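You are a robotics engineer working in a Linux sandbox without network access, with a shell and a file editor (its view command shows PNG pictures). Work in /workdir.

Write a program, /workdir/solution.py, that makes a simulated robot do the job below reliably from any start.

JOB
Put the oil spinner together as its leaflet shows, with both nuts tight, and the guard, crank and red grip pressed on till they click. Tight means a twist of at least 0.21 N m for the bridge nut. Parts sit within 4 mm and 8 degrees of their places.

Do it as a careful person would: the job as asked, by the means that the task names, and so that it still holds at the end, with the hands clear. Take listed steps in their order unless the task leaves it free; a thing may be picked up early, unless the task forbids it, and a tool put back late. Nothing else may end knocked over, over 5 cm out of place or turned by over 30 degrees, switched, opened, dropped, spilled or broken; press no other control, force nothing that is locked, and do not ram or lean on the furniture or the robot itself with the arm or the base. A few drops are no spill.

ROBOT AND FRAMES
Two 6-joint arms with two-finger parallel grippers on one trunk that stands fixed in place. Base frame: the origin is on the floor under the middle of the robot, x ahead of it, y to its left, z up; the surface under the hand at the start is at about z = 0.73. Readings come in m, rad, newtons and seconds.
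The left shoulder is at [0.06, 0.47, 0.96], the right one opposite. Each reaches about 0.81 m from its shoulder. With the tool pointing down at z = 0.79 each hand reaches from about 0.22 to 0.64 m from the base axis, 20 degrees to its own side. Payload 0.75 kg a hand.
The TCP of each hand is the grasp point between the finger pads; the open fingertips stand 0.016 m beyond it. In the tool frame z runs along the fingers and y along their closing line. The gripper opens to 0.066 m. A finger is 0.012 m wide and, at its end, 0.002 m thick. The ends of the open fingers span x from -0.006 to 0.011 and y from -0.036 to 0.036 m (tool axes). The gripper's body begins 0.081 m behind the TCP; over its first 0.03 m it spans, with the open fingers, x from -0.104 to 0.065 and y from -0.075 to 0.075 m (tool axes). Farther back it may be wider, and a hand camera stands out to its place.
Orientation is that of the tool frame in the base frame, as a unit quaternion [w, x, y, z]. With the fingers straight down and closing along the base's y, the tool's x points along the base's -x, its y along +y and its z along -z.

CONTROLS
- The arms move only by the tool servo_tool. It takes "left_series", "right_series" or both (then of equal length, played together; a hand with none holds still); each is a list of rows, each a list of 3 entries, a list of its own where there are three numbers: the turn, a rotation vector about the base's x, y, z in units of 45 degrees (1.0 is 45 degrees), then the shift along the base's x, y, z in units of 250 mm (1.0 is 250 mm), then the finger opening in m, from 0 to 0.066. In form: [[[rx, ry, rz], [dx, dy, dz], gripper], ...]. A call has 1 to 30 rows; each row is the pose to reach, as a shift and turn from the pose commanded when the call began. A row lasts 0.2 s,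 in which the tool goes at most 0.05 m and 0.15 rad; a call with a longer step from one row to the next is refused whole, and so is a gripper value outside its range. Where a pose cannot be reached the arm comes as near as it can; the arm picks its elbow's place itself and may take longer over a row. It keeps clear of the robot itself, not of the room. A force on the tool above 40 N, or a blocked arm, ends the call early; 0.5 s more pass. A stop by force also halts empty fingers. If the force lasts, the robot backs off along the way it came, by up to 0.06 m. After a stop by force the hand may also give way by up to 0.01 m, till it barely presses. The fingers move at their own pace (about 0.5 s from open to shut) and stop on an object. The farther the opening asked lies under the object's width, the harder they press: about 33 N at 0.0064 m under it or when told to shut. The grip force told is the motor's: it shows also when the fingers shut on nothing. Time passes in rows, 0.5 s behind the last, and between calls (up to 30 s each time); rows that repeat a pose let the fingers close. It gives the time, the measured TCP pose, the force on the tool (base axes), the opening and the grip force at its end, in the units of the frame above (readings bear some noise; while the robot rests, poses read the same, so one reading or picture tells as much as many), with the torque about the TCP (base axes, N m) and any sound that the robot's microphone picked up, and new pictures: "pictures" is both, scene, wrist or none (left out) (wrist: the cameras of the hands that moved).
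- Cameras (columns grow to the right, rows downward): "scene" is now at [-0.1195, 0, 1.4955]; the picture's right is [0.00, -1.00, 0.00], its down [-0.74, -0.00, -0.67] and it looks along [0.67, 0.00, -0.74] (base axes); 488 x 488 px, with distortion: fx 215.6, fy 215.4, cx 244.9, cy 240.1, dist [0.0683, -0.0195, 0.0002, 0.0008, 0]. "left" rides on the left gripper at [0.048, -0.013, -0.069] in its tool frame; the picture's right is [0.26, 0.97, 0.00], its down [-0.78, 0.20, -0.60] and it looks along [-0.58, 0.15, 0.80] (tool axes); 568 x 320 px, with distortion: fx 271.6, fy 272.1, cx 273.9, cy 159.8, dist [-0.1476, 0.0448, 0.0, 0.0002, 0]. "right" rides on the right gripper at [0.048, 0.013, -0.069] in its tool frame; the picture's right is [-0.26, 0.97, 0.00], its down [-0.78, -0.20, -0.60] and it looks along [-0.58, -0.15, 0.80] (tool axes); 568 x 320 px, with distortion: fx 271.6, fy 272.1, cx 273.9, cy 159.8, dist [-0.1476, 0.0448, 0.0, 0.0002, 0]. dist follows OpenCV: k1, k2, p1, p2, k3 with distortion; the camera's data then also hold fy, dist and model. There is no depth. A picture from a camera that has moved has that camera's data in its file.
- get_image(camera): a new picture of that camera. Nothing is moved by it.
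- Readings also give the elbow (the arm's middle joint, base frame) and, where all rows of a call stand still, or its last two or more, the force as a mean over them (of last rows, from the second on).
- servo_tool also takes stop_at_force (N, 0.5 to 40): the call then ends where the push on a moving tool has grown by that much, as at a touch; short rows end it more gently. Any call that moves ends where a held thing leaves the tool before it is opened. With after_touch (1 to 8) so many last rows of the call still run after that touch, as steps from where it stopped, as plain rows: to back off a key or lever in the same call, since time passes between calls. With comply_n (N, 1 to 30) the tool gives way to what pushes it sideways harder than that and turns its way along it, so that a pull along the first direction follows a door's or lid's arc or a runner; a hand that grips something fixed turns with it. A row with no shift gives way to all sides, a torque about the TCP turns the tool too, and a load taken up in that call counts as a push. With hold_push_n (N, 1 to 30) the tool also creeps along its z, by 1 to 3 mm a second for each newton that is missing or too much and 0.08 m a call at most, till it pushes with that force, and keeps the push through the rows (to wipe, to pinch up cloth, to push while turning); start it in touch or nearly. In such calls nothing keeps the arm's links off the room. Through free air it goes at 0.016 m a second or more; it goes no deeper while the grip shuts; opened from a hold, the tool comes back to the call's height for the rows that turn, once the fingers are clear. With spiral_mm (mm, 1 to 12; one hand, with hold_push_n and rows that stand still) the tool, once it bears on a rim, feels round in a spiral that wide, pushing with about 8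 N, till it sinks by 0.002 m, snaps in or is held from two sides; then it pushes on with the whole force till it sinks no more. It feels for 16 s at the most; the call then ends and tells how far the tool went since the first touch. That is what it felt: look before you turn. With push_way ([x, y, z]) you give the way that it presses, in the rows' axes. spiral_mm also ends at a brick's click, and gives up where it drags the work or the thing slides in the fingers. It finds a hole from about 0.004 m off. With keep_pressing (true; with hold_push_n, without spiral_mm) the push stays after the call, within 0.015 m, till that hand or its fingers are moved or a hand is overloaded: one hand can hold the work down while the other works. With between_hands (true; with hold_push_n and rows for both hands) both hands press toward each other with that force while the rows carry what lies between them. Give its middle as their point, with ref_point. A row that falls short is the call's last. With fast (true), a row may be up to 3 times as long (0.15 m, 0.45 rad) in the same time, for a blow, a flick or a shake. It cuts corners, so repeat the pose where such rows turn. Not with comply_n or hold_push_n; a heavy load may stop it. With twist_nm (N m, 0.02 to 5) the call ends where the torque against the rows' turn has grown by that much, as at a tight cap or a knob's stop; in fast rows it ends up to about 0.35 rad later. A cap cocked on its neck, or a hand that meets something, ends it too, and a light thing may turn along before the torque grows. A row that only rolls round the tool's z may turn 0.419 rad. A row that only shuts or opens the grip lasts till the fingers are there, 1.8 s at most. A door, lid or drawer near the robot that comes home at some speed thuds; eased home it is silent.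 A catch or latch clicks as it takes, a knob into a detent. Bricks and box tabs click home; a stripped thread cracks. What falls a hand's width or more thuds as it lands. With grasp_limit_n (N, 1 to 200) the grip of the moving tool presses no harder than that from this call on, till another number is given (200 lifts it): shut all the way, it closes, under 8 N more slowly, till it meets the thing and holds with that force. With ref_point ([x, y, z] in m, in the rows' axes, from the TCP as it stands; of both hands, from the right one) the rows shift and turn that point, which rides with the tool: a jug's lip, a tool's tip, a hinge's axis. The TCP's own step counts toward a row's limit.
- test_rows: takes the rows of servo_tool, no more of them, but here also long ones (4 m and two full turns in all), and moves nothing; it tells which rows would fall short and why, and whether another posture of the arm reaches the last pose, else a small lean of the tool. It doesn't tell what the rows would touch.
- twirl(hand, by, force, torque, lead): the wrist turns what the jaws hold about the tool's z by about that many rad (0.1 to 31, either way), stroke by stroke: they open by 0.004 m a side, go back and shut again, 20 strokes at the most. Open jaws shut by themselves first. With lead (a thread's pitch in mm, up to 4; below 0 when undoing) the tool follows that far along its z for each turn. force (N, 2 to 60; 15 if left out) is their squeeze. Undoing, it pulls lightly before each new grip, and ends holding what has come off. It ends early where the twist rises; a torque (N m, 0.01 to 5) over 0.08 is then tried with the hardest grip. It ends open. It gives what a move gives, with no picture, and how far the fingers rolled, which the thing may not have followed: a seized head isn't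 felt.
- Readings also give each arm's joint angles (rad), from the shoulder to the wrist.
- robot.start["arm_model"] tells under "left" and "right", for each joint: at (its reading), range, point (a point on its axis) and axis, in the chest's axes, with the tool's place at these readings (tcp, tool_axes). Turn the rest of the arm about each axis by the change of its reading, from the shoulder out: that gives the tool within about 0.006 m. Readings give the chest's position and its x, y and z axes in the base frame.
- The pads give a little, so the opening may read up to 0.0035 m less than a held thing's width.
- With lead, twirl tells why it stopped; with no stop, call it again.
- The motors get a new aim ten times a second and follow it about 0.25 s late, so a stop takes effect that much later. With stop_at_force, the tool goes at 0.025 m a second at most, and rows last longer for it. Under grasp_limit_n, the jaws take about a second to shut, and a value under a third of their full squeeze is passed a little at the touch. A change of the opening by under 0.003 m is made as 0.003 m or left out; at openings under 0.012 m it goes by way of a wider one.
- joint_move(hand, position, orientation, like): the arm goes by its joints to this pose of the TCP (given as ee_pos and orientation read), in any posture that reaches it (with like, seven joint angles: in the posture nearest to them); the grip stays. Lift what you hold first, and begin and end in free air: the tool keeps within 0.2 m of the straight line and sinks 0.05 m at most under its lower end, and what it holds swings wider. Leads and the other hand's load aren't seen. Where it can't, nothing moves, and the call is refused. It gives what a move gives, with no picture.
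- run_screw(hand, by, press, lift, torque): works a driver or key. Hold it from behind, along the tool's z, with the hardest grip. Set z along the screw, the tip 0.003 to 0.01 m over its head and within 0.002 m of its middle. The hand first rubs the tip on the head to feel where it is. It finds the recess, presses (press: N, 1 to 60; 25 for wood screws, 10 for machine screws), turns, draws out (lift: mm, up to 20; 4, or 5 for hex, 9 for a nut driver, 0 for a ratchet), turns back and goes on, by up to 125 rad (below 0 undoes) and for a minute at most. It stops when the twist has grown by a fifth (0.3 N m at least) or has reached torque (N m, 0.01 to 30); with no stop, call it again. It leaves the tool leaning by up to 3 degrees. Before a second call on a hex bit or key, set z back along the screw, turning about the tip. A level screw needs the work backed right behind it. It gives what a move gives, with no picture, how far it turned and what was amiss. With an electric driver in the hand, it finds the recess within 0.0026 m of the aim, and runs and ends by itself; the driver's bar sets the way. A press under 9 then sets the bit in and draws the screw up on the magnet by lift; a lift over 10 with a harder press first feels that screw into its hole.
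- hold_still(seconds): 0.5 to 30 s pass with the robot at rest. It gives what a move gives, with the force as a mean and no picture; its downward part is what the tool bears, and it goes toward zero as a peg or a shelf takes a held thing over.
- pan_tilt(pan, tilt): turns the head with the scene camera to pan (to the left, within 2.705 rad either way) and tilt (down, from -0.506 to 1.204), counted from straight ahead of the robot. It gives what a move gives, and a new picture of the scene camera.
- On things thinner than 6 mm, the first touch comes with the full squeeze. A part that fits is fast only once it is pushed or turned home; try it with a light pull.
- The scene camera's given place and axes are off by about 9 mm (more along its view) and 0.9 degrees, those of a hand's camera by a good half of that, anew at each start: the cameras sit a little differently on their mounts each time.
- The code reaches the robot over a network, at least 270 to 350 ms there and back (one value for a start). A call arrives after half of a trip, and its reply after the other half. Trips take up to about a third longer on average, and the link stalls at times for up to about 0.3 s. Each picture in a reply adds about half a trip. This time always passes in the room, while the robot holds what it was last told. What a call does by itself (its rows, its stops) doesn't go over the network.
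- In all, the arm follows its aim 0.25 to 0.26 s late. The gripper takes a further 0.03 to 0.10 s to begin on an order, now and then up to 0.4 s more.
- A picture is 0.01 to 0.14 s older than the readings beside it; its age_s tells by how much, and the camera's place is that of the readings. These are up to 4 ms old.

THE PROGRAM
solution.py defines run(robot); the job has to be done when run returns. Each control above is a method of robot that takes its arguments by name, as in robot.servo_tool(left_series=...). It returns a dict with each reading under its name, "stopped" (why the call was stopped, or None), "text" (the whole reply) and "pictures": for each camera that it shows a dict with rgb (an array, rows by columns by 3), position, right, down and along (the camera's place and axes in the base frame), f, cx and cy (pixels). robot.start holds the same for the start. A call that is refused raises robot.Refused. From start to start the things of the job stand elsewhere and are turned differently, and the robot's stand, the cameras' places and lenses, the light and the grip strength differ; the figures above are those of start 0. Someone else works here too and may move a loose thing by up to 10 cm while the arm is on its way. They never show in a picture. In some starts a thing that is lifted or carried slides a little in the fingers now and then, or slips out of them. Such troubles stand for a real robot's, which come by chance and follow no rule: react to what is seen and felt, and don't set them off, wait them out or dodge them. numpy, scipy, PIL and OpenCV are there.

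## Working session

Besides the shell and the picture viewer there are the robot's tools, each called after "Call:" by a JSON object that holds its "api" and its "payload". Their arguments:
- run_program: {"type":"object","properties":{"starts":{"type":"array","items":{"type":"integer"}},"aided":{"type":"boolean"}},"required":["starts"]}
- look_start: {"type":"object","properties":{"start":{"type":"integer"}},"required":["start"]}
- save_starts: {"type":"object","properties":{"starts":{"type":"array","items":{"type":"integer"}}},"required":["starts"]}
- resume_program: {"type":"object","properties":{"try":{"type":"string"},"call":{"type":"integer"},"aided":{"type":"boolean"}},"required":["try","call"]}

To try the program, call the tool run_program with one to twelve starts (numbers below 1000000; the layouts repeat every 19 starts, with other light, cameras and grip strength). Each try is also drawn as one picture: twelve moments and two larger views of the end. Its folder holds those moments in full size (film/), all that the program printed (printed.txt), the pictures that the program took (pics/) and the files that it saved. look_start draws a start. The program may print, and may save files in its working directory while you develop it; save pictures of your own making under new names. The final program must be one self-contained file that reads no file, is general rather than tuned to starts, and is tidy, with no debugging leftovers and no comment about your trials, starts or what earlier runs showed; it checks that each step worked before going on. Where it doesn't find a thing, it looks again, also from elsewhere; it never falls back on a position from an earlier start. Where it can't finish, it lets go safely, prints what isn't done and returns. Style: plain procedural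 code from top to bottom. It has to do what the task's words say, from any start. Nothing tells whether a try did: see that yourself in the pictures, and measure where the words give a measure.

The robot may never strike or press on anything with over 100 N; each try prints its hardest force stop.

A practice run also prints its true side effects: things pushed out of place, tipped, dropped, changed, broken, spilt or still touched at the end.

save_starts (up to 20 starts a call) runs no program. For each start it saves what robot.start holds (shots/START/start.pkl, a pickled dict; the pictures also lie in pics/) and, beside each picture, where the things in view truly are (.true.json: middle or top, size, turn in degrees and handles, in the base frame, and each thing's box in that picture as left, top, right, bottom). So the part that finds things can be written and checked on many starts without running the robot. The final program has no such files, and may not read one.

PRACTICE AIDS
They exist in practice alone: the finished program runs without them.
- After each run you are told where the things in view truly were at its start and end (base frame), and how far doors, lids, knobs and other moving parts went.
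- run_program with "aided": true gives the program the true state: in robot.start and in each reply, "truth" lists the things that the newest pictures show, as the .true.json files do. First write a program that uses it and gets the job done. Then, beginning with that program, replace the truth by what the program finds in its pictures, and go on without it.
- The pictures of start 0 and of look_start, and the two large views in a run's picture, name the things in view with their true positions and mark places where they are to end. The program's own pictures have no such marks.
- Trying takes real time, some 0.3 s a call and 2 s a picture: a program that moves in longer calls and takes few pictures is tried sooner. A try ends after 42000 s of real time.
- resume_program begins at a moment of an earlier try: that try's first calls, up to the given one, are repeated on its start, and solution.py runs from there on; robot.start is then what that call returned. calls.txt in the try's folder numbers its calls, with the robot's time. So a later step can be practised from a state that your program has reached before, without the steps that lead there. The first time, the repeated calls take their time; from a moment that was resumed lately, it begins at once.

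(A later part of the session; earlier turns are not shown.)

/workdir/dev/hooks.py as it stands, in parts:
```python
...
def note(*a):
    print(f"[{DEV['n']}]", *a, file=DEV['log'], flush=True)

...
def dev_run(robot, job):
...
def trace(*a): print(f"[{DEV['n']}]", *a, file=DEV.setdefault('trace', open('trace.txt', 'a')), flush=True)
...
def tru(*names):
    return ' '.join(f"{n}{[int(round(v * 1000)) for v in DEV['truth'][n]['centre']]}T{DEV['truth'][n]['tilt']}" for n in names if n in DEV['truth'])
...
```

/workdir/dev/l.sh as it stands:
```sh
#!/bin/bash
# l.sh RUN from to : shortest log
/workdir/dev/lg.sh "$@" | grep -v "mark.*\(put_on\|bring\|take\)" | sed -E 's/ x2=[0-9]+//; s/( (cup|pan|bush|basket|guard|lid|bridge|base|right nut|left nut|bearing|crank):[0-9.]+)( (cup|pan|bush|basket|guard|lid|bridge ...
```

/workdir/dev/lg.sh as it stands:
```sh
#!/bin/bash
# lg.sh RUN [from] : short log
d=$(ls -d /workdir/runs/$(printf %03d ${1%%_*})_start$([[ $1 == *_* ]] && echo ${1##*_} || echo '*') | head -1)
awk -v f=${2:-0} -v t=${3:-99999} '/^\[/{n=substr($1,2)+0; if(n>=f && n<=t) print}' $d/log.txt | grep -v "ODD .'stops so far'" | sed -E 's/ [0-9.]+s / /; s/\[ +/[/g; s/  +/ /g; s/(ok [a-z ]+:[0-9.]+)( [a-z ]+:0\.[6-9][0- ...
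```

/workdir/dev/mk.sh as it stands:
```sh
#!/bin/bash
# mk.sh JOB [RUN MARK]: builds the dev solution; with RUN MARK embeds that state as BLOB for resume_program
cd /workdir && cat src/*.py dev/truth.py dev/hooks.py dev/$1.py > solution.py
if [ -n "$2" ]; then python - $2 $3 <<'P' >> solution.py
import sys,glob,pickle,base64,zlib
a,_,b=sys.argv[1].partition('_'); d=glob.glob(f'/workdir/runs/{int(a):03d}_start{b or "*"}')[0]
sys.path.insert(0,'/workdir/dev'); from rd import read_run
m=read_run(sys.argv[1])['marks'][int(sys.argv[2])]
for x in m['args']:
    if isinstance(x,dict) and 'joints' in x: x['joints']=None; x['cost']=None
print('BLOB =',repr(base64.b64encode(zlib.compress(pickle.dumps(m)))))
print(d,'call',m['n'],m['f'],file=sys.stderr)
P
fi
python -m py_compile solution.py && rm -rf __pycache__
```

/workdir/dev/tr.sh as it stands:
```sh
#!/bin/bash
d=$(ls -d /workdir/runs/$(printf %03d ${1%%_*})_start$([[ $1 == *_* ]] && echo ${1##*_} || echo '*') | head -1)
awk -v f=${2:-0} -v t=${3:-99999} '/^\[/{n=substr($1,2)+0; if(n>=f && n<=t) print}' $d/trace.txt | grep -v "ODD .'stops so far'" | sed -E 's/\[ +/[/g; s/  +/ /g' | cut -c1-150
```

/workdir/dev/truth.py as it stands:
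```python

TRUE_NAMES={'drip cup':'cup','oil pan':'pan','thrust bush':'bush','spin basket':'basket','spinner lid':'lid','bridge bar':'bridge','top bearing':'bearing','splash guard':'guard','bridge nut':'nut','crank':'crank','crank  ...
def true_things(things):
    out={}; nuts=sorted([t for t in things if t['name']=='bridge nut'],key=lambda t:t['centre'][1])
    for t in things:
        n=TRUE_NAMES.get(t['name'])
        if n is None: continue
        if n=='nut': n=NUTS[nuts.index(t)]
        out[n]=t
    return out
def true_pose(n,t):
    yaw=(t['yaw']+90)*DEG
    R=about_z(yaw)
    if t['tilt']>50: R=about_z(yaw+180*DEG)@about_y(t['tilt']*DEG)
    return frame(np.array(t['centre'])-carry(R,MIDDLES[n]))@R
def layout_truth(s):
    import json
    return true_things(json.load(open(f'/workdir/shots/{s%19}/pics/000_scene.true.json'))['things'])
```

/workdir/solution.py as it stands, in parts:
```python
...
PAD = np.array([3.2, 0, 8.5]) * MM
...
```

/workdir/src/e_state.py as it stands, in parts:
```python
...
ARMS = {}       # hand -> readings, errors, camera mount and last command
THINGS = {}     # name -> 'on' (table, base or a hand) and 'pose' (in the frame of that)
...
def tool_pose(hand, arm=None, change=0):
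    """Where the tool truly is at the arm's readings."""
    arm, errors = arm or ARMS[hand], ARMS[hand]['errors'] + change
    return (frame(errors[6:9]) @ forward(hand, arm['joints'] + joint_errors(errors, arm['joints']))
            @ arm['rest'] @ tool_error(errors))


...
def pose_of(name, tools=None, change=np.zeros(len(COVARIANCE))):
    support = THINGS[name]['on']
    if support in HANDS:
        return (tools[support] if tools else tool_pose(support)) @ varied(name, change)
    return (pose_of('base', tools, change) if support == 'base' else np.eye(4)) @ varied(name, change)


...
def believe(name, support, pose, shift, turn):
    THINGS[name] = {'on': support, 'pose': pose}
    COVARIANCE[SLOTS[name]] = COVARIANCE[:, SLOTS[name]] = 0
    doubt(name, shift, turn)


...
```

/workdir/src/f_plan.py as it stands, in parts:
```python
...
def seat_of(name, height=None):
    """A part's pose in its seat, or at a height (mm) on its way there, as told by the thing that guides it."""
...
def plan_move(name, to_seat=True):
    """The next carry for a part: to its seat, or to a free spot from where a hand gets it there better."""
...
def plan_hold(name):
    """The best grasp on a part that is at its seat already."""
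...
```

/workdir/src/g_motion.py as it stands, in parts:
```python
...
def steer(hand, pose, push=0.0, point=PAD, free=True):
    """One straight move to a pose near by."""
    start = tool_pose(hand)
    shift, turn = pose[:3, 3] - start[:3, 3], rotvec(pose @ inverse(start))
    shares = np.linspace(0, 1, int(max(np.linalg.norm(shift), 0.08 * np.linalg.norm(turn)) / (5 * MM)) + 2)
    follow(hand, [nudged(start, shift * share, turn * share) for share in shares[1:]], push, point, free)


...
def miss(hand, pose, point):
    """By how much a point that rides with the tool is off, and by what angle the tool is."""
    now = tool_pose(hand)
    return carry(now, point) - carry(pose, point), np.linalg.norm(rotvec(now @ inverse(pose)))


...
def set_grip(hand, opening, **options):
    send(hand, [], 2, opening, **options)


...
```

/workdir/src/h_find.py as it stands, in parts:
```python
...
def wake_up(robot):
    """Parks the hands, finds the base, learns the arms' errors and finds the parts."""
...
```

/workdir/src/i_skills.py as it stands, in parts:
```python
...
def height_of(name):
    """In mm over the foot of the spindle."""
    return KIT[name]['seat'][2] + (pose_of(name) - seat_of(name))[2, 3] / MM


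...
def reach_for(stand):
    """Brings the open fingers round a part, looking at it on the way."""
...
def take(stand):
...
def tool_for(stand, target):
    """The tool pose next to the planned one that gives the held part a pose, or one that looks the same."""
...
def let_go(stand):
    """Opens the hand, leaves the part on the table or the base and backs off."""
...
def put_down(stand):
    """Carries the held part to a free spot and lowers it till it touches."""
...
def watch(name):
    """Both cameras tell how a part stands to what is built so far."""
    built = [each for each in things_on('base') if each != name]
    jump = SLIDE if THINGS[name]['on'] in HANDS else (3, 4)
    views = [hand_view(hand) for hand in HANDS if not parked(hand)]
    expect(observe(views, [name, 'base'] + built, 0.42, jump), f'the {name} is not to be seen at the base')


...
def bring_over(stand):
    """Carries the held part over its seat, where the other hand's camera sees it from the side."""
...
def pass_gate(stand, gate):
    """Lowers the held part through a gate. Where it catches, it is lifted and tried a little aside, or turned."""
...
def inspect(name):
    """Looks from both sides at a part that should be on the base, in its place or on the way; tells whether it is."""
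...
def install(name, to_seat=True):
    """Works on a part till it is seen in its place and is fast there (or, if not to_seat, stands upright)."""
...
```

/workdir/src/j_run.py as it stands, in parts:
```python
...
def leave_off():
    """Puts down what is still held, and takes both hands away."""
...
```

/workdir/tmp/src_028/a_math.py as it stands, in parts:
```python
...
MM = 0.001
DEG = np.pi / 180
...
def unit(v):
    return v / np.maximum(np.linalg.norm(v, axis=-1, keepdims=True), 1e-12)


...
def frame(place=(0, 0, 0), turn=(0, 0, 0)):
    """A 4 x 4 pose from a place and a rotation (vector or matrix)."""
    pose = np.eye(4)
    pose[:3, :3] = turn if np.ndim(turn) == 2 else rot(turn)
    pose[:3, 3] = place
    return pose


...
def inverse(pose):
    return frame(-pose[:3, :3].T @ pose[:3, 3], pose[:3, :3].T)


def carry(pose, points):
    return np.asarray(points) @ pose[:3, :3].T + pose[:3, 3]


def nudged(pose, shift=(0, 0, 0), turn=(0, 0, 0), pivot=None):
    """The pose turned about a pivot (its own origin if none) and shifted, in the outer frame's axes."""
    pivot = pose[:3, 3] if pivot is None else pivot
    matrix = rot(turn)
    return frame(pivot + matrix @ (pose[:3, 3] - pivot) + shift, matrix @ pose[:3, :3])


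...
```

```bash
cd /workdir && cat src/h_find.py; ls runs | tail -30; df -h /workdir | tail -1; nproc
```

```text
# ---------------------------------------------------------------- finding things

def spot(name, views, middle, span, count=4):
    """Scores and poses on the table within a span of a place, best first, in which the pictures seem to show a thing."""
    cell, side = 4 * MM, 15
    offsets = (np.indices((side, side)).reshape(2, -1) - side // 2) * cell
    yaws = np.arange(0, 360 / max(KIT[name]['turns'], 1), {'base': 15, 'bridge': 7.5, 'crank': 20}.get(name, 360)) * DEG
    xs, ys = np.arange(0.2, 0.86, side * cell), np.arange(-0.69, 0.72, side * cell)
    scores = np.zeros((min(len(views), 4), len(yaws), len(xs), side, len(ys), side), np.float32)
    colour = COLOURS.index(KIT[name]['model'][0]['colour'])
    eyes = [inverse(camera_pose(view)) for view in views]
    for i, j in np.ndindex(len(xs), len(ys)):
        if (np.abs((xs[i], ys[j]) - middle[:2]) > span).any():
            continue
        probes = [carry(eye, np.c_[offsets.T + (xs[i], ys[j]), np.full(side * side, BOARD + 10 * MM)]) for eye in eyes]
        probes = [points[in_sight(view, points)] for view, points in zip(views, probes)]
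        for rank, k in enumerate(np.argsort([-np.sum(1 / np.linalg.norm(points, axis=1)) for points in probes])[:4]):
            u, v = project(views[k], probes[k]).astype(int).T
            moves = np.r_[eyes[k][:3, :2] @ offsets, np.zeros((3, side * side))]
            for n, yaw in enumerate(yaws if views[k]['colours'][colour, v, u].sum() > 200 or name == 'guard' else ()):
                pose = eyes[k] @ resting(name, (xs[i], ys[j]), about_z(yaw))
                edges = visible_edges([(views[k], KIT[name]['model'], 1)], [pose], 5)[0]
                expected = SIZES[name] * views[k]['focal'][0] / np.linalg.norm(pose[:3, 3])
                scores[rank, n, i, :, j] = (suitability(views[k], edges, moves, 3).reshape(side, side)
                                            / max(edges['weight'].sum(), 0.8 * expected))
    scores = maximum_filter(scores.reshape(len(scores), len(yaws), len(xs) * side, -1), (1, 1, 2, 2))
    scores = np.sort(scores, 0)[-2:].mean(0)
    best = scores.max(0)
    grid = np.moveaxis(np.indices(best.shape), 0, -1) * cell + (xs[0], ys[0]) + offsets[:, 0]
    for other in set(things_on('table')) - {name}:
        taken = cKDTree(carry(pose_of(other), CLOUDS[other])[:, :2])
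        best[taken.query(grid, distance_upper_bound=9 * MM)[0] < np.inf] = 0
    found = []
    while len(found) < count and best.max() > 0.15:
        i, j = np.unravel_index(best.argmax(), best.shape)
        found.append((best[i, j], resting(name, grid[i, j], about_z(yaws[scores[:, i, j].argmax()]))))
        best[np.linalg.norm(grid - grid[i, j], axis=-1) < 25 * MM] = 0
    return found


def ways_to_lie(name, guess):
    """Poses in which a thing may lie near a guess, the likeliest first, each with its scatter in mm and degrees."""
    place, yaw = carry(guess, MIDDLES[name]), bearing_of(guess[:3, 0])
    for turn in range(0, 360, 15 if name == 'pan' else 360):
        yield resting(name, place, about_z(yaw)) @ about_z(turn * DEG), (6, 6, 0.4), (0.3, 0.3, 8)
    if name in SMALL + ('crank',):
        yield resting(name, place, about_z(yaw), TABLE), (6, 6, 0.4), (0.3, 0.3, 8)
    if name == 'crank':
        yield resting(name, place, about_z(yaw)), (6, 6, 3), 10
    for tilt, count in ((180, 1), (35, 6), (80, 8), (140, 6)) if name in SMALL else ():
        for heading in np.arange(count) * 2 * np.pi / count:
            yield resting(name, place, about_z(heading) @ about_y(tilt * DEG), TABLE + 3 * MM), (6, 6, 4), 18


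def recognise(name, views, guess):
    """Fits a thing in each way that it may lie near the guess, keeps the best and returns its score."""
    best = (-1, guess)
    for pose, shift, turn in ways_to_lie(name, guess):
        believe(name, 'table', pose, shift, turn)
        trial = weigh(views, [name])
        score = trial['edges'] * min(1, 0.4 + trial['colour'])
        if score > best[0] + 0.01 * (name in SMALL):
            best = (score, varied(name, trial['change']))
        if best[0] > 0.8 and name != 'pan':
            break
    lay_down(name, best[1])
    return best[0]


def lay_down(name, pose, shift=2):
    """Notes a thing as lying on the table, and as lying flat if it nearly does."""
    if name == 'bush' and pose[2, 2] < 0:  # it is the same either way up
        pose = nudged(pose, turn=pose[:3, 0] * np.pi, pivot=carry(pose, MIDDLES[name]))
    axis = UP * np.sign(pose[2, 2])
    if abs(pose[2, 2]) > np.cos(8 * DEG):
        pose = nudged(pose, turn=turn_onto(pose[:3, 2], axis), pivot=carry(pose, MIDDLES[name]))
        foot = carry(pose, CLOUDS[name])[:, 2].min() if axis[2] < 0 else pose[2, 3]
        floor = BOARD if foot > (BOARD + TABLE) / 2 else TABLE
        believe(name, 'table', raised(pose, floor - foot), (shift, shift, 0.3), (0.3, 0.3, shift))
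    else:
        believe(name, 'table', pose, shift, 4)


def look_at(hand, target, distance, slope, heading=None):
    travel(hand, plan_viewpoint(hand, np.array(target), distance, slope * DEG, heading), WIDE)
    return hand_view(hand)


def nearer_hand(place):
    return 'left' if place[1] > 0 else 'right'


def fit_mount(hand, views):
    """Finds how the camera sits on the hand from the fingers that it sees."""
    def mount(x):
        return nudged(ARMS[hand]['mount'], x[:3] * 4 * MM, x[3:] * 0.3 * DEG)
    items = [({**view, 'open': view['open'] | True}, fingers(view['arms'][hand]['opening'], 1), 1) for view in views]
    ARMS[hand]['mount'] = mount(fit(items, lambda x: [inverse(mount(x))] * len(views), 6)[0])
    for view in views:
        mask_fingers(view)


def calibrate(hand):
    """Learns an arm's errors from pictures of the base from several sides; returns these pictures."""
    target = carry(pose_of('base'), (-0.025, 0, 0.05))
    heading, side = bearing_of(target - SHOULDER[hand]), np.sign(SHOULDER[hand][1])
    views = [look_at(hand, target, distance, slope, heading + side * aside * DEG) for distance, slope, aside in
             ((0.4, 50, 10), (0.34, 45, 40), (0.34, 70, 30), (0.34, 60, -35), (0.36, 40, -20), (0.45, 30, 5))]
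    fit_mount(hand, views[:4])
    seen = [observe([view], ['base'], 0.5) for view in views]
    seen = [done or observe([view], ['base'], 0.5) for done, view in zip(seen, views)]
    expect(sum(seen) >= 4, f'the {hand} camera does not make out the base')
    return views


def survey(hand, slope):
    """Pictures from above of one hand's half of the table."""
    make_room(hand)
    place, side = pose_of('base')[:3, 3], np.sign(SHOULDER[hand][1])
    return [look_at(hand, place + (x, side * y, 0), 0.33, slope)
            for x, y in ((-0.15, 0.15), (0.03, 0.24), (0.06, 0.43), (-0.12, 0.42))]


def find(name, views, middle, span):
    """Looks closely at the places where the pictures seem to show a part, till it is made out at one of them."""
    THINGS.pop(name, None)
    tried = []
    for _, guess in spot(name, views, middle, span):
        place = carry(guess, MIDDLES[name])
        hand = nearer_hand(place)
        make_room(hand)
        heading, distance = bearing_of(place - SHOULDER[hand]), 0.11 + 1.3 * SIZES[name]
        close = [look_at(hand, place, distance, slope, heading + aside * DEG) for slope, aside in ((65, -25), (45, 25))]
        tried.append((recognise(name, close, guess), THINGS.pop(name)['pose'], close))
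        if tried[-1][0] > (0.7 if tried[:-1] else 0.6):
            break
    score, pose, close = max(tried, key=lambda each: each[0], default=(0, None, None))
    if score > 0.55:
        lay_down(name, pose)
        for view in close:
            observe([view], [name])
    return score > 0.55


def search(name, near=None, views=()):
    """Finds a part: in the pictures given or near a place, and failing that in new pictures of the whole table."""
    whole = pose_of('base')[:3, 3] - (0.04, 0, 0), (0.27, 0.58)
    if near is not None:
        hand, place = nearer_hand(near), np.r_[near[:2], BOARD]
        THINGS.pop(name, None)
        make_room(hand)
        heading = bearing_of(place - SHOULDER[hand])
        if find(name, [look_at(hand, place, 0.33, 65, heading + aside * DEG) for aside in (-30, 30)], place, 0.15):
            return
    elif views and find(name, views, *whole):
        return
    for slope in (75, 50):
        if find(name, [view for hand in HANDS for view in survey(hand, slope)], *whole):
            return
    raise RuntimeError(f'the {name} is not to be seen')


def make_room(hand):
    """Parks the other hand unless it is well on its own side."""
    other = OTHER[hand]
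    if tool_pose(other)[1, 3] * np.sign(SHOULDER[other][1]) < 0.3:
        park(other)


def wake_up(robot):
    """Parks the hands, finds the base, learns the arms' errors and finds the parts."""
    ROOM.update({'robot': robot, 'keep out': [], 'floor': BOARD + 0.13, 'clicks': 0, 'fast': set()})
    for hand in HANDS:
        side = np.sign(SHOULDER[hand][1])
        ahead = unit(np.array([-0.578, side * 0.153, 0.8015]))
        right = unit(np.cross(ahead, UP))
        mount = frame((0.0478, -side * 0.0127, -0.0695), np.stack([right, np.cross(ahead, right), ahead], 1))
        ARMS[hand] = {'errors': np.zeros(22), 'mount': mount, 'grip': WIDE, 'width': np.inf, 'seen at': np.zeros(6),
                      'claims': [], 'at work': None}
        COVARIANCE[SLOTS[hand], SLOTS[hand]] = ARM_SCATTER ** 2
    take_readings(robot.start)
    for hand in HANDS:
        park(hand)
    guesses = spot('base', [scene_view()], np.array([0.5, 0]), (0.25, 0.35))
    expect(guesses, 'the base is not to be seen')
    believe('base', 'table', raised(guesses[0][1], BOARD - guesses[0][1][2, 3]), (20, 20, 0.1), (0.05, 0.05, 6))
    views = []
    for hand in HANDS:
        make_room(hand)
        views += calibrate(hand)
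        ROOM['keep out'] = [SURROUNDINGS + pose_of('base')[:3, 3]]
        views += survey(hand, 65)
    for name in ('lid', 'basket', 'bridge', 'guard', 'pan'):
        search(name, views=views)
    ROOM['floor'] = BOARD
    footprints = np.concatenate([carry(pose_of(name), CLOUDS[name])[:, :2] for name in THINGS])
    ROOM['board'] = cv2.convexHull(footprints.astype(np.float32))
    for name in ('cup', 'bearing', 'bush', 'crank', 'grip') + NUTS:
        search(name, views=views)
013_start0
014_start0
015_start0
016_start0
017_start0
018_start0
019_start0
020_start0
021_start0
022_start0
023_start0
024_start0
025_start0
026_start0
027_start12
027_start13
027_start18
027_start3
027_start4
027_start5
027_start7
027_start8
028_start38
028_start40
028_start42
028_start43
028_start45
028_start49
028_start50
028_start53
/dev/vda        252G  3.8G   78G   5% /
2
```

```bash
cd /workdir && grep -n "install bearing" runs/028_start43/log.txt runs/028_start42/log.txt; n=$(grep "install bearing" runs/028_start43/log.txt | head -1 | sed -E 's/^\[([0-9]+).*/\1/'); dev/l.sh 28_43 $n $((n+130)); dev/tr.sh 28_43 $((n+30)) $((n+110))
```

```text
runs/028_start43/log.txt:346:[1013] mark87 >> install bearing
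runs/028_start42/log.txt:699:[1128] mark86 >> install bearing
[1013] obs216 r ok left nut:0.74 left nut@base [414.2 68.4 909.2] tilt 0.4 | err [-2.8 0
[1013] mark87 >> install bearing
[1013] PLAN bearing left seat | s 0.0 az -30 slant 20 at [294.9 322.1 737.9] | s 0.7 az 91 slant 20 at [416.4 -19.6 888.4] 0.1s
[1018] obs217 l ok bearing:0.78 bearing@table [294.7 322. 748.3] tilt 0.1 | err [-2.3 -0. 0.3] T0 Y129
[1020] obs218 l ok bearing:0.74 bearing@table [294.7 321.9 748.4] tilt 0.1 | err [-2.3 -0.1 0.4] T0 Y129
[1024] obs219 l ok bearing:0.80 bearing@table [294.7 321.9 748.4] tilt 0.1 | err [-2.3 -0.1 0.4] T0 Y129
[1029] obs220 l ok bearing:0.88 bearing@left [296.3 322. 778.7] tilt 1.6 | err [-1.7 0. -0.3] T1 Y129
[1034] obs221 lr ok bearing:0.73 bearing@left [414.1 -19.6 951.6] tilt 0.4 | err [-2.9 -0.6 -
[1034] mark91 >> slide_on bearing
[1037] obs222 lr ok bearing:0.73 bearing@left [415.6 -20.5 944.4] tilt 0.3 | err [-3.4 -0.5 -
[1046] obs223 lr ok bearing:0.81 bearing@left [416.5 -20.4 932.5] tilt 0.2 | err [-2.5 -0.4 -
[1047] MOVED basket [0.419, -0.02, 0.869] [0.42, -0.019, 0.879] tilt 0
[1047] MOVED lid [0.42, -0.019, 0.874] [0.42, -0.019, 0.878] tilt 0
[1051] obs224 lr ok bearing:0.75 bearing@left [416.6 -19.1 942.5] tilt 0.5 | err [-3
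[1054] MOVED basket [0.419, -0.02, 0.876] [0.419, -0.02, 0.872] tilt 1
[1062] obs225 lr ok bearing:0.79 bearing@left [416.4 -19.7 931.3] tilt 0.1 | err [-2.6 0.3 -0
[1063] MOVED basket [0.419, -0.019, 0.869] [0.419, -0.019, 0.879] tilt 1
[1063] MOVED lid [0.42, -0.019, 0.874] [0.42, -0.018, 0.878] tilt 0
[1066] obs226 lr ok bearing:0.76 bearing@left [416.6 -19.7 941.1] tilt 0.4 | err [-3
[1067] MOVED basket [0.419, -0.019, 0.879] [0.42, -0.02, 0.875] tilt 1
[1067] MOVED lid [0.42, -0.018, 0.878] [0.42, -0.019, 0.874] tilt 0
[1069] MOVED basket [0.42, -0.02, 0.877] [0.42, -0.02, 0.871] tilt 1
[1076] obs227 lr ok bearing:0.83 bearing@left [416.8 -20.5 930.5] tilt 1.5 | err [-2.2 -0.5 -
[1077] MOVED basket [0.419, -0.019, 0.869] [0.419, -0.019, 0.874] tilt 1
[1078] MOVED basket [0.419, -0.019, 0.874] [0.42, -0.019, 0.878] tilt 1
[1081] obs228 lr ok bearing:0.80 bearing@left [416.6 -19.3 940.5] tilt 0.4 | err [-3
[1089] MOVED basket [0.418, -0.019, 0.879] [0.419, -0.02, 0.875] tilt 0
[1089] MOVED lid [0.419, -0.019, 0.878] [0.419, -0.019, 0.874] tilt 0
[1094] MOVED basket [0.419, -0.021, 0.873] [0.419, -0.02, 0.869] tilt 1
[1100] obs229 lr ok bearing:0.81 bearing@left [416.2 -21.4 930.5] tilt 0.1 | err [-2.8 -0.4 -
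[1101] MOVED basket [0.419, -0.02, 0.869] [0.419, -0.02, 0.878] tilt 1
[1105] obs230 lr ok bearing:0.79 bearing@left [415.3 -21.1 940.7] tilt 0.0 | err [-2
[1112] MOVED basket [0.419, -0.019, 0.879] [0.419, -0.019, 0.875] tilt 1
[1112] MOVED lid [0.42, -0.019, 0.878] [0.42, -0.019, 0.874] tilt 0
[1120] obs231 lr ok bearing:0.81 bearing@left [415.2 -18.5 931.3] tilt 0.9 | err [-2.8 -0.5 -
[1121] MOVED basket [0.419, -0.019, 0.869] [0.419, -0.019, 0.879] tilt 1
[1121] MOVED lid [0.42, -0.019, 0.874] [0.42, -0.019, 0.878] tilt 0
[1125] obs232 lr ok bearing:0.79 bearing@left [415.4 -19. 941.4] tilt 1.0 | err [-2.
[1131] MOVED basket [0.419, -0.02, 0.877] [0.419, -0.019, 0.872] tilt 0
[1138] obs233 lr ok bearing:0.85 bearing@left [416.7 -20.2 931.7] tilt 0.1 | err [-2.3 -0.2 -
[1138] PRINT bearing: the bearing does not go on; looking again
[1138] mark92 >> recover bearing
[1139] MOVED basket [0.419, -0.02, 0.869] [0.42, -0.02, 0.875] tilt 1
[1140] MOVED basket [0.42, -0.02, 0.875] [0.42, -0.02, 0.879] tilt 1
[1140] MOVED lid [0.42, -0.02, 0.874] [0.42, -0.02, 0.878] tilt 0
[1141] MOVED basket [0.42, -0.02, 0.879] [0.419, -0.02, 0.869] tilt 0
[1141] MOVED lid [0.42, -0.02, 0.878] [0.42, -0.02, 0.874] tilt 0
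[1141] mark93 >> put_down bearing
[1043] l feed want [-0.6 0.7 -2.0] miss [0.4 -0.8 1.6] 0.3d z=185.3 F [-6.4 7.9 5.3] push 6 bearing[420, -21, 934]T1
[1044] l feed want [-0.4 0.8 -2.0] miss [-0.2 -0.0 0.8] 0.1d z=184.1 F [6.7 -7.8 9.6] push 9 bearing[419, -20, 933]T1
[1047] l glide want [-0.3 0.1 11.5] miss [0.1 1.2 -1.4] 0.4d z=194.1 F [-8.2 9.0 -8.9] 
[1048] l settle want [-0.1 -1.2 0.4] miss [0.2 1.3 -0.4] 0.4d z=194.2 F [-2.0 2.9 -5.2] 
[1049] l settle want [-0.2 -1.3 0.4] miss [0.2 1.3 -0.4] 0.4d z=194.2 F [-4.1 4.4 -5.2] 
[1052] l settle want [-0.3 -1.3 -2.0] miss [0.6 -0.5 2.1] 0.2d z=194.1 F [5.3 -4.3 -1.8] 
[1053] l settle want [-0.6 0.5 -2.1] miss [0.1 -0.6 -0.6] 0.2d z=191.5 F [0.6 -1.1 -2.3] 
[1054] l feed want [0.1 0.4 -3.0] miss [0.2 0.1 -1.3] 0.2d z=187.2 F [2.6 -2.0 -0.3] 
[1055] l feed want [0.0 0.0 -4.0] miss [0.3 0.0 3.1] 0.3d z=186.3 F [0.9 -0.6 0.5] 
[1056] l feed want [-0.2 0.1 -2.0] miss [-0.1 0.3 -0.1] 0.1d z=184.2 F [-4.8 6.6 4.1] push 3 bearing[420, -20, 933]T1
[1057] l feed want [0.0 0.0 -3.0] miss [0.6 -1.1 3.0] 0.4d z=184.3 F [-0.4 -0.3 1.3] 
[1058] l feed want [-0.6 0.7 -2.0] miss [0.7 -0.9 1.9] 0.3d z=184.1 F [0.3 0.9 8.2] push 3 bearing[420, -21, 933]T1
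[1059] l feed want [-0.7 0.8 -2.0] miss [0.3 -0.9 1.5] 0.4d z=183.6 F [2.1 -1.5 9.7] push 6 bearing[420, -21, 933]T1
[1060] l feed want [-0.3 0.8 -2.0] miss [-0.0 0.8 1.2] 0.2d z=182.8 F [-3.9 6.2 8.8] push 9 bearing[419, -20, 932]T0
[1063] l glide want [-0.1 -0.6 12.7] miss [-0.4 2.0 -2.8] 0.5d z=192.8 F [-9.4 10.4 -10.2] 
[1064] l settle want [0.4 -2.0 1.8] miss [0.0 0.9 -1.6] 0.4d z=193.0 F [-10.5 12.5 -9.1] 
[1067] l settle want [1.1 -0.7 -0.7] miss [-0.5 -0.5 -3.4] 0.3d z=188.6 F [5.9 -6.6 0.0] 
[1068] l settle want [0.5 0.5 3.4] miss [0.3 -0.5 -1.3] 0.1d z=190.8 F [6.5 -6.8 -2.7] 
[1069] l feed want [0.0 0.0 -3.0] miss [0.3 0.1 -2.8] 0.1d z=185.0 F [5.5 -6.2 -1.2] 
[1070] l feed want [0.0 0.0 -4.0] miss [-0.2 -0.7 1.9] 0.4d z=182.9 F [-1.2 2.0 0.9] 
[1071] l feed want [0.0 0.0 -5.0] miss [0.4 -1.6 4.4] 0.6d z=182.3 F [4.7 -3.0 9.0] 
[1072] l feed want [-0.2 0.9 -2.0] miss [-0.4 0.1 1.8] 0.4d z=182.0 F [-7.6 9.5 -1.1] push 3 bearing[421, -21, 932]T4
[1073] l feed want [0.0 0.0 -2.0] miss [-0.4 0.4 2.0] 0.2d z=182.0 F [7.8 -8.9 6.3] push 6 bearing[420, -21, 931]T4
[1074] l feed want [0.0 0.0 -2.0] miss [-0.4 0.8 1.9] 0.2d z=182.0 F [-0.4 -0.4 5.4] push 9 bearing[420, -20, 931]T4
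[1077] l glide want [-0.5 -0.1 13.5] miss [0.5 0.7 -8.2] 0.9d z=187.4 F [6.7 -8.8 -4.7] 
[1078] l settle want [-0.4 -0.7 7.2] miss [0.8 0.4 -3.3] 0.5d z=191.3 F [11.9 -12.5 -2.5] 
[1079] l settle want [-0.8 -0.4 3.3] miss [0.0 1.2 -2.4] 0.3d z=192.2 F [11.3 -13.5 -4.0] 
[1082] l settle want [-1.9 -1.1 0.0] miss [1.4 1.0 -0.3] 0.3d z=191.8 F [11.4 -13.3 -2.8] 
[1083] l settle want [-1.4 -1.0 0.3] miss [1.3 0.9 -0.3] 0.3d z=191.8 F [12.4 -12.7 -2.7] 
[1084] l settle want [-1.3 -0.9 0.3] miss [1.0 1.2 -0.2] 0.3d z=191.9 F [12.0 -13.8 -3.2] 
[1085] l settle want [-1.0 -1.2 0.2] miss [0.9 1.0 -0.2] 0.1d z=191.9 F [0.9 0.3 -5.7] 
[1086] l settle want [-0.9 -1.0 0.2] miss [0.7 0.8 -0.2] 0.1d z=191.9 F [-1.1 1.5 -4.3] 
[1087] l settle want [-0.7 -0.8 0.2] miss [0.7 0.7 -0.1] 0.1d z=192.0 F [-3.1 4.6 -5.9] 
[1088] l settle want [-0.7 -0.7 0.1] miss [0.6 0.6 -0.1] 0.1d z=192.0 F [-1.1 2.5 -5.1] 
[1089] l feed want [0.0 0.0 -3.0] miss [0.5 -1.0 -0.7] 0.5d z=188.3 F [5.9 -6.6 -1.0] 
[1090] l feed want [0.0 0.0 -4.0] miss [0.1 -0.5 6.8] 0.7d z=191.1 F [-8.3 10.2 -6.2] 
[1091] l feed want [0.0 0.0 -2.0] miss [-0.2 0.1 0.5] 0.1d z=189.6 F [-8.8 9.0 -5.1] push 3 bearing[418, -21, 939]T2
[1092] l feed want [0.0 0.0 -3.0] miss [0.4 -0.8 1.9] 0.3d z=188.5 F [5.4 -5.7 -2.6] 
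[1093] l feed want [-0.1 0.2 -4.0] miss [0.4 -1.2 1.4] 0.5d z=185.9 F [5.4 -4.4 1.9] 
[1094] l feed want [-0.6 1.1 -5.0] miss [0.3 -0.3 1.6] 0.5d z=182.5 F [-4.2 5.1 -4.4] 
[1095] l feed want [-0.2 0.3 -6.0] miss [1.2 -0.8 5.8] 0.7d z=182.3 F [5.5 -3.4 5.4] 
[1096] l feed want [-0.9 1.0 -2.0] miss [-0.2 0.3 2.0] 0.2d z=182.3 F [-7.6 8.4 -1.8] push 3 bearing[419, -21, 932]T3
[1097] l feed want [0.0 0.0 -2.0] miss [0.4 -0.2 1.9] 0.3d z=182.2 F [2.4 -1.0 8.2] push 6 bearing[419, -21, 932]T3
[1098] l feed want [-0.1 0.1 -2.0] miss [-0.0 -0.1 1.9] 0.3d z=182.1 F [1.3 0.2 9.3] push 9 bearing[419, -21, 932]T3
[1101] l glide want [0.1 1.0 13.5] miss [-0.7 -1.1 -4.6] 0.2d z=191.0 F [2.2 -2.0 -7.4] 
[1102] l settle want [0.7 1.1 3.6] miss [-1.3 -0.6 -2.2] 0.4d z=192.4 F [2.5 -1.9 -8.4] 
[1103] l settle want [1.3 0.6 2.2] miss [-1.1 -0.6 -2.3] 0.1d z=192.3 F [11.3 -13.9 -3.6] 
[1106] l settle want [0.9 2.2 -0.2] miss [-1.1 -2.1 0.0] 0.1d z=192.1 F [11.3 -14.1 -2.8] 
[1107] l settle want [1.1 2.1 -0.0] miss [-0.8 -1.5 -1.1] 0.1d z=191.0 F [9.8 -11.5 -4.1] 
[1108] l settle want [0.8 1.5 1.1] miss [-1.5 0.2 0.3] 0.3d z=192.4 F [-1.1 -0.2 -10.8] 
[1109] l settle want [1.5 -0.2 -0.3] miss [-0.8 -0.9 0.2] 0.1d z=192.3 F [6.9 -8.4 -3.2] 
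[1110] l settle want [0.8 0.9 -0.2] miss [-1.0 -0.7 0.1] 0.2d z=192.2 F [1.6 -2.7 -5.2] 
[1111] l settle want [1.0 0.7 -0.1] miss [-0.1 -0.7 0.2] 0.1d z=192.3 F [7.1 -9.5 -4.3] 
[1112] l feed want [0.0 0.0 -3.0] miss [-1.0 1.3 -0.9] 0.3d z=188.4 F [-5.0 5.5 -5.0] 
[1113] l feed want [0.0 0.0 -4.0] miss [0.4 -0.3 1.4] 0.2d z=185.8 F [10.7 -12.2 -2.1] 
[1114] l feed want [0.0 0.0 -5.0] miss [0.2 -0.5 2.1] 0.3d z=182.9 F [1.4 -1.4 -0.9] 
[1115] l feed want [0.0 0.0 -6.0] miss [0.4 -0.5 6.0] 0.5d z=182.9 F [-2.3 2.7 -2.8] 
[1116] l feed want [0.0 0.0 -2.0] miss [-0.4 0.3 2.0] 0.4d z=182.9 F [-7.6 8.5 -4.9] push 3 bearing[419, -19, 932]T3
[1117] l feed want [0.0 0.0 -2.0] miss [-0.2 0.7 2.0] 0.2d z=182.9 F [-5.9 5.2 -0.8] push 6 bearing[418, -18, 932]T3
[1118] l feed want [0.0 0.0 -2.0] miss [-0.2 -0.0 1.9] 0.4d z=182.8 F [9.1 -9.2 6.5] push 9 bearing[418, -18, 932]T2
[1121] l glide want [0.9 -1.9 12.7] miss [-0.2 1.3 -2.9] 0.5d z=192.6 F [-3.2 3.4 -12.1] 
[1122] l settle want [0.2 -1.3 1.9] miss [-0.8 1.2 -1.6] 0.4d z=193.0 F [-6.0 5.2 -13.8] 
[1123] l settle want [0.8 -1.2 1.6] miss [-0.8 1.2 -1.6] 0.4d z=193.0 F [-8.3 9.0 -13.5] 
```

```bash
cd /workdir && cat > dev/j_bear.py <<'E'

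def shove_down(stand, end, most, wobble):
    name, hand = stand['name'], stand['hand']; foot = THINGS[name]['pose'][:3, 3]
    pose = tool_for(stand, seat_of(name, end)); push = 6; shift = miss(hand, pose, foot)[0]; stuck = 0
    for k in range(45):
        if shift[2] < 0.6 * MM or stuck > (7 if wobble else 2): break
        aside = unit(shift[:2]) * min(np.hypot(*shift[:2]), 0.8 * MM)
        goal = frame((*aside, shift[2] - 2.5 * MM)) @ pose
        if wobble:
            goal = nudged(goal, turn=np.array([1.5 * np.cos(k * 1.6), 1.5 * np.sin(k * 1.6), 5 * (-1) ** k]) * DEG, pivot=carry(goal, foot))
        steer(hand, goal, push, foot, False); trace('     ', tru('basket', 'base'))
        before, shift = shift[2], miss(hand, pose, foot)[0]
        if before - shift[2] < 0.8 * MM:
            stuck += push >= most and before - shift[2] < 0.3 * MM; push = min(push + 3, most)
        elif before - shift[2] > 4 * MM:
            push = max(push - 3, 1); stuck = 0
    note('shove_down', most, wobble, 'left', shift * 1000, tru(name, 'basket'))
    return shift[2]

def bearing_test(variant):
    name = 'bearing'
    for _ in range(4):
        start, stand = plan_move(name); take(start)
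        if stand['seat']: break
        put_down(stand)
    bring_over(stand); pass_gate(stand, 190); end = 150.3
    note('VARIANT', variant, tru(name, 'basket'))
    if variant == 1: shove_down(stand, end, 24, False)
    if variant == 2 and shove_down(stand, end, 9, True) > 2 * MM: shove_down(stand, end, 21, True)
    watch(name); let_go(stand); inspect(name); note('RELEASED', tru(name, 'basket'), height_of(name))
    for k in range(2):
        if height_of(name) > 152.5:
            stand = plan_hold(name); hand = stand['hand']; hold = reach_for(stand)
            held = inverse(tool_pose(hand)) @ pose_of(name); set_grip(hand, 0, grasp_limit_n=200); ARMS[hand]['width'] = stand['width']
            believe(name, hand, frame((0, -carry(held @ hold, PAD)[1], 0)) @ held, (1, 0.5, 1), (1.5, 4, 1.5))
            shove_down(stand, end, 24, bool(k)); let_go(stand); inspect(name); note('RELEASED', tru(name, 'basket'), height_of(name))

def job(robot):
    wake_up(robot)
    x, y = pose_of('base')[:2, 3]
    spots = {(.433, -.03): 0, (.583, .02): 0, (.433, .02): 1, (.533, -.03): 1, (.483, -.03): 2, (.583, .12): 2}
    variant = spots[min(spots, key=lambda s: np.hypot(s[0] - x, s[1] - y))]
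    install('grip', False)
    for name in ('pan', 'bush', 'basket', 'bridge'):
        install(name)
    bearing_test(variant)
    for name in ('crank', 'grip'):
        install(name)
    leave_off()

def run(robot):
    dev_run(robot, job)
E
dev/mk.sh j_bear; sed -n 1,89p src/a_math.py | grep -A6 "def nudged"
```

```text
def nudged(pose, shift=(0, 0, 0), turn=(0, 0, 0), pivot=None):
    """The pose turned about a pivot (its own origin if none) and shifted, in the outer frame's axes."""
    pivot = pose[:3, 3] if pivot is None else pivot
    matrix = rot(turn)
    return frame(pivot + matrix @ (pose[:3, 3] - pivot) + shift, matrix @ pose[:3, :3])
```

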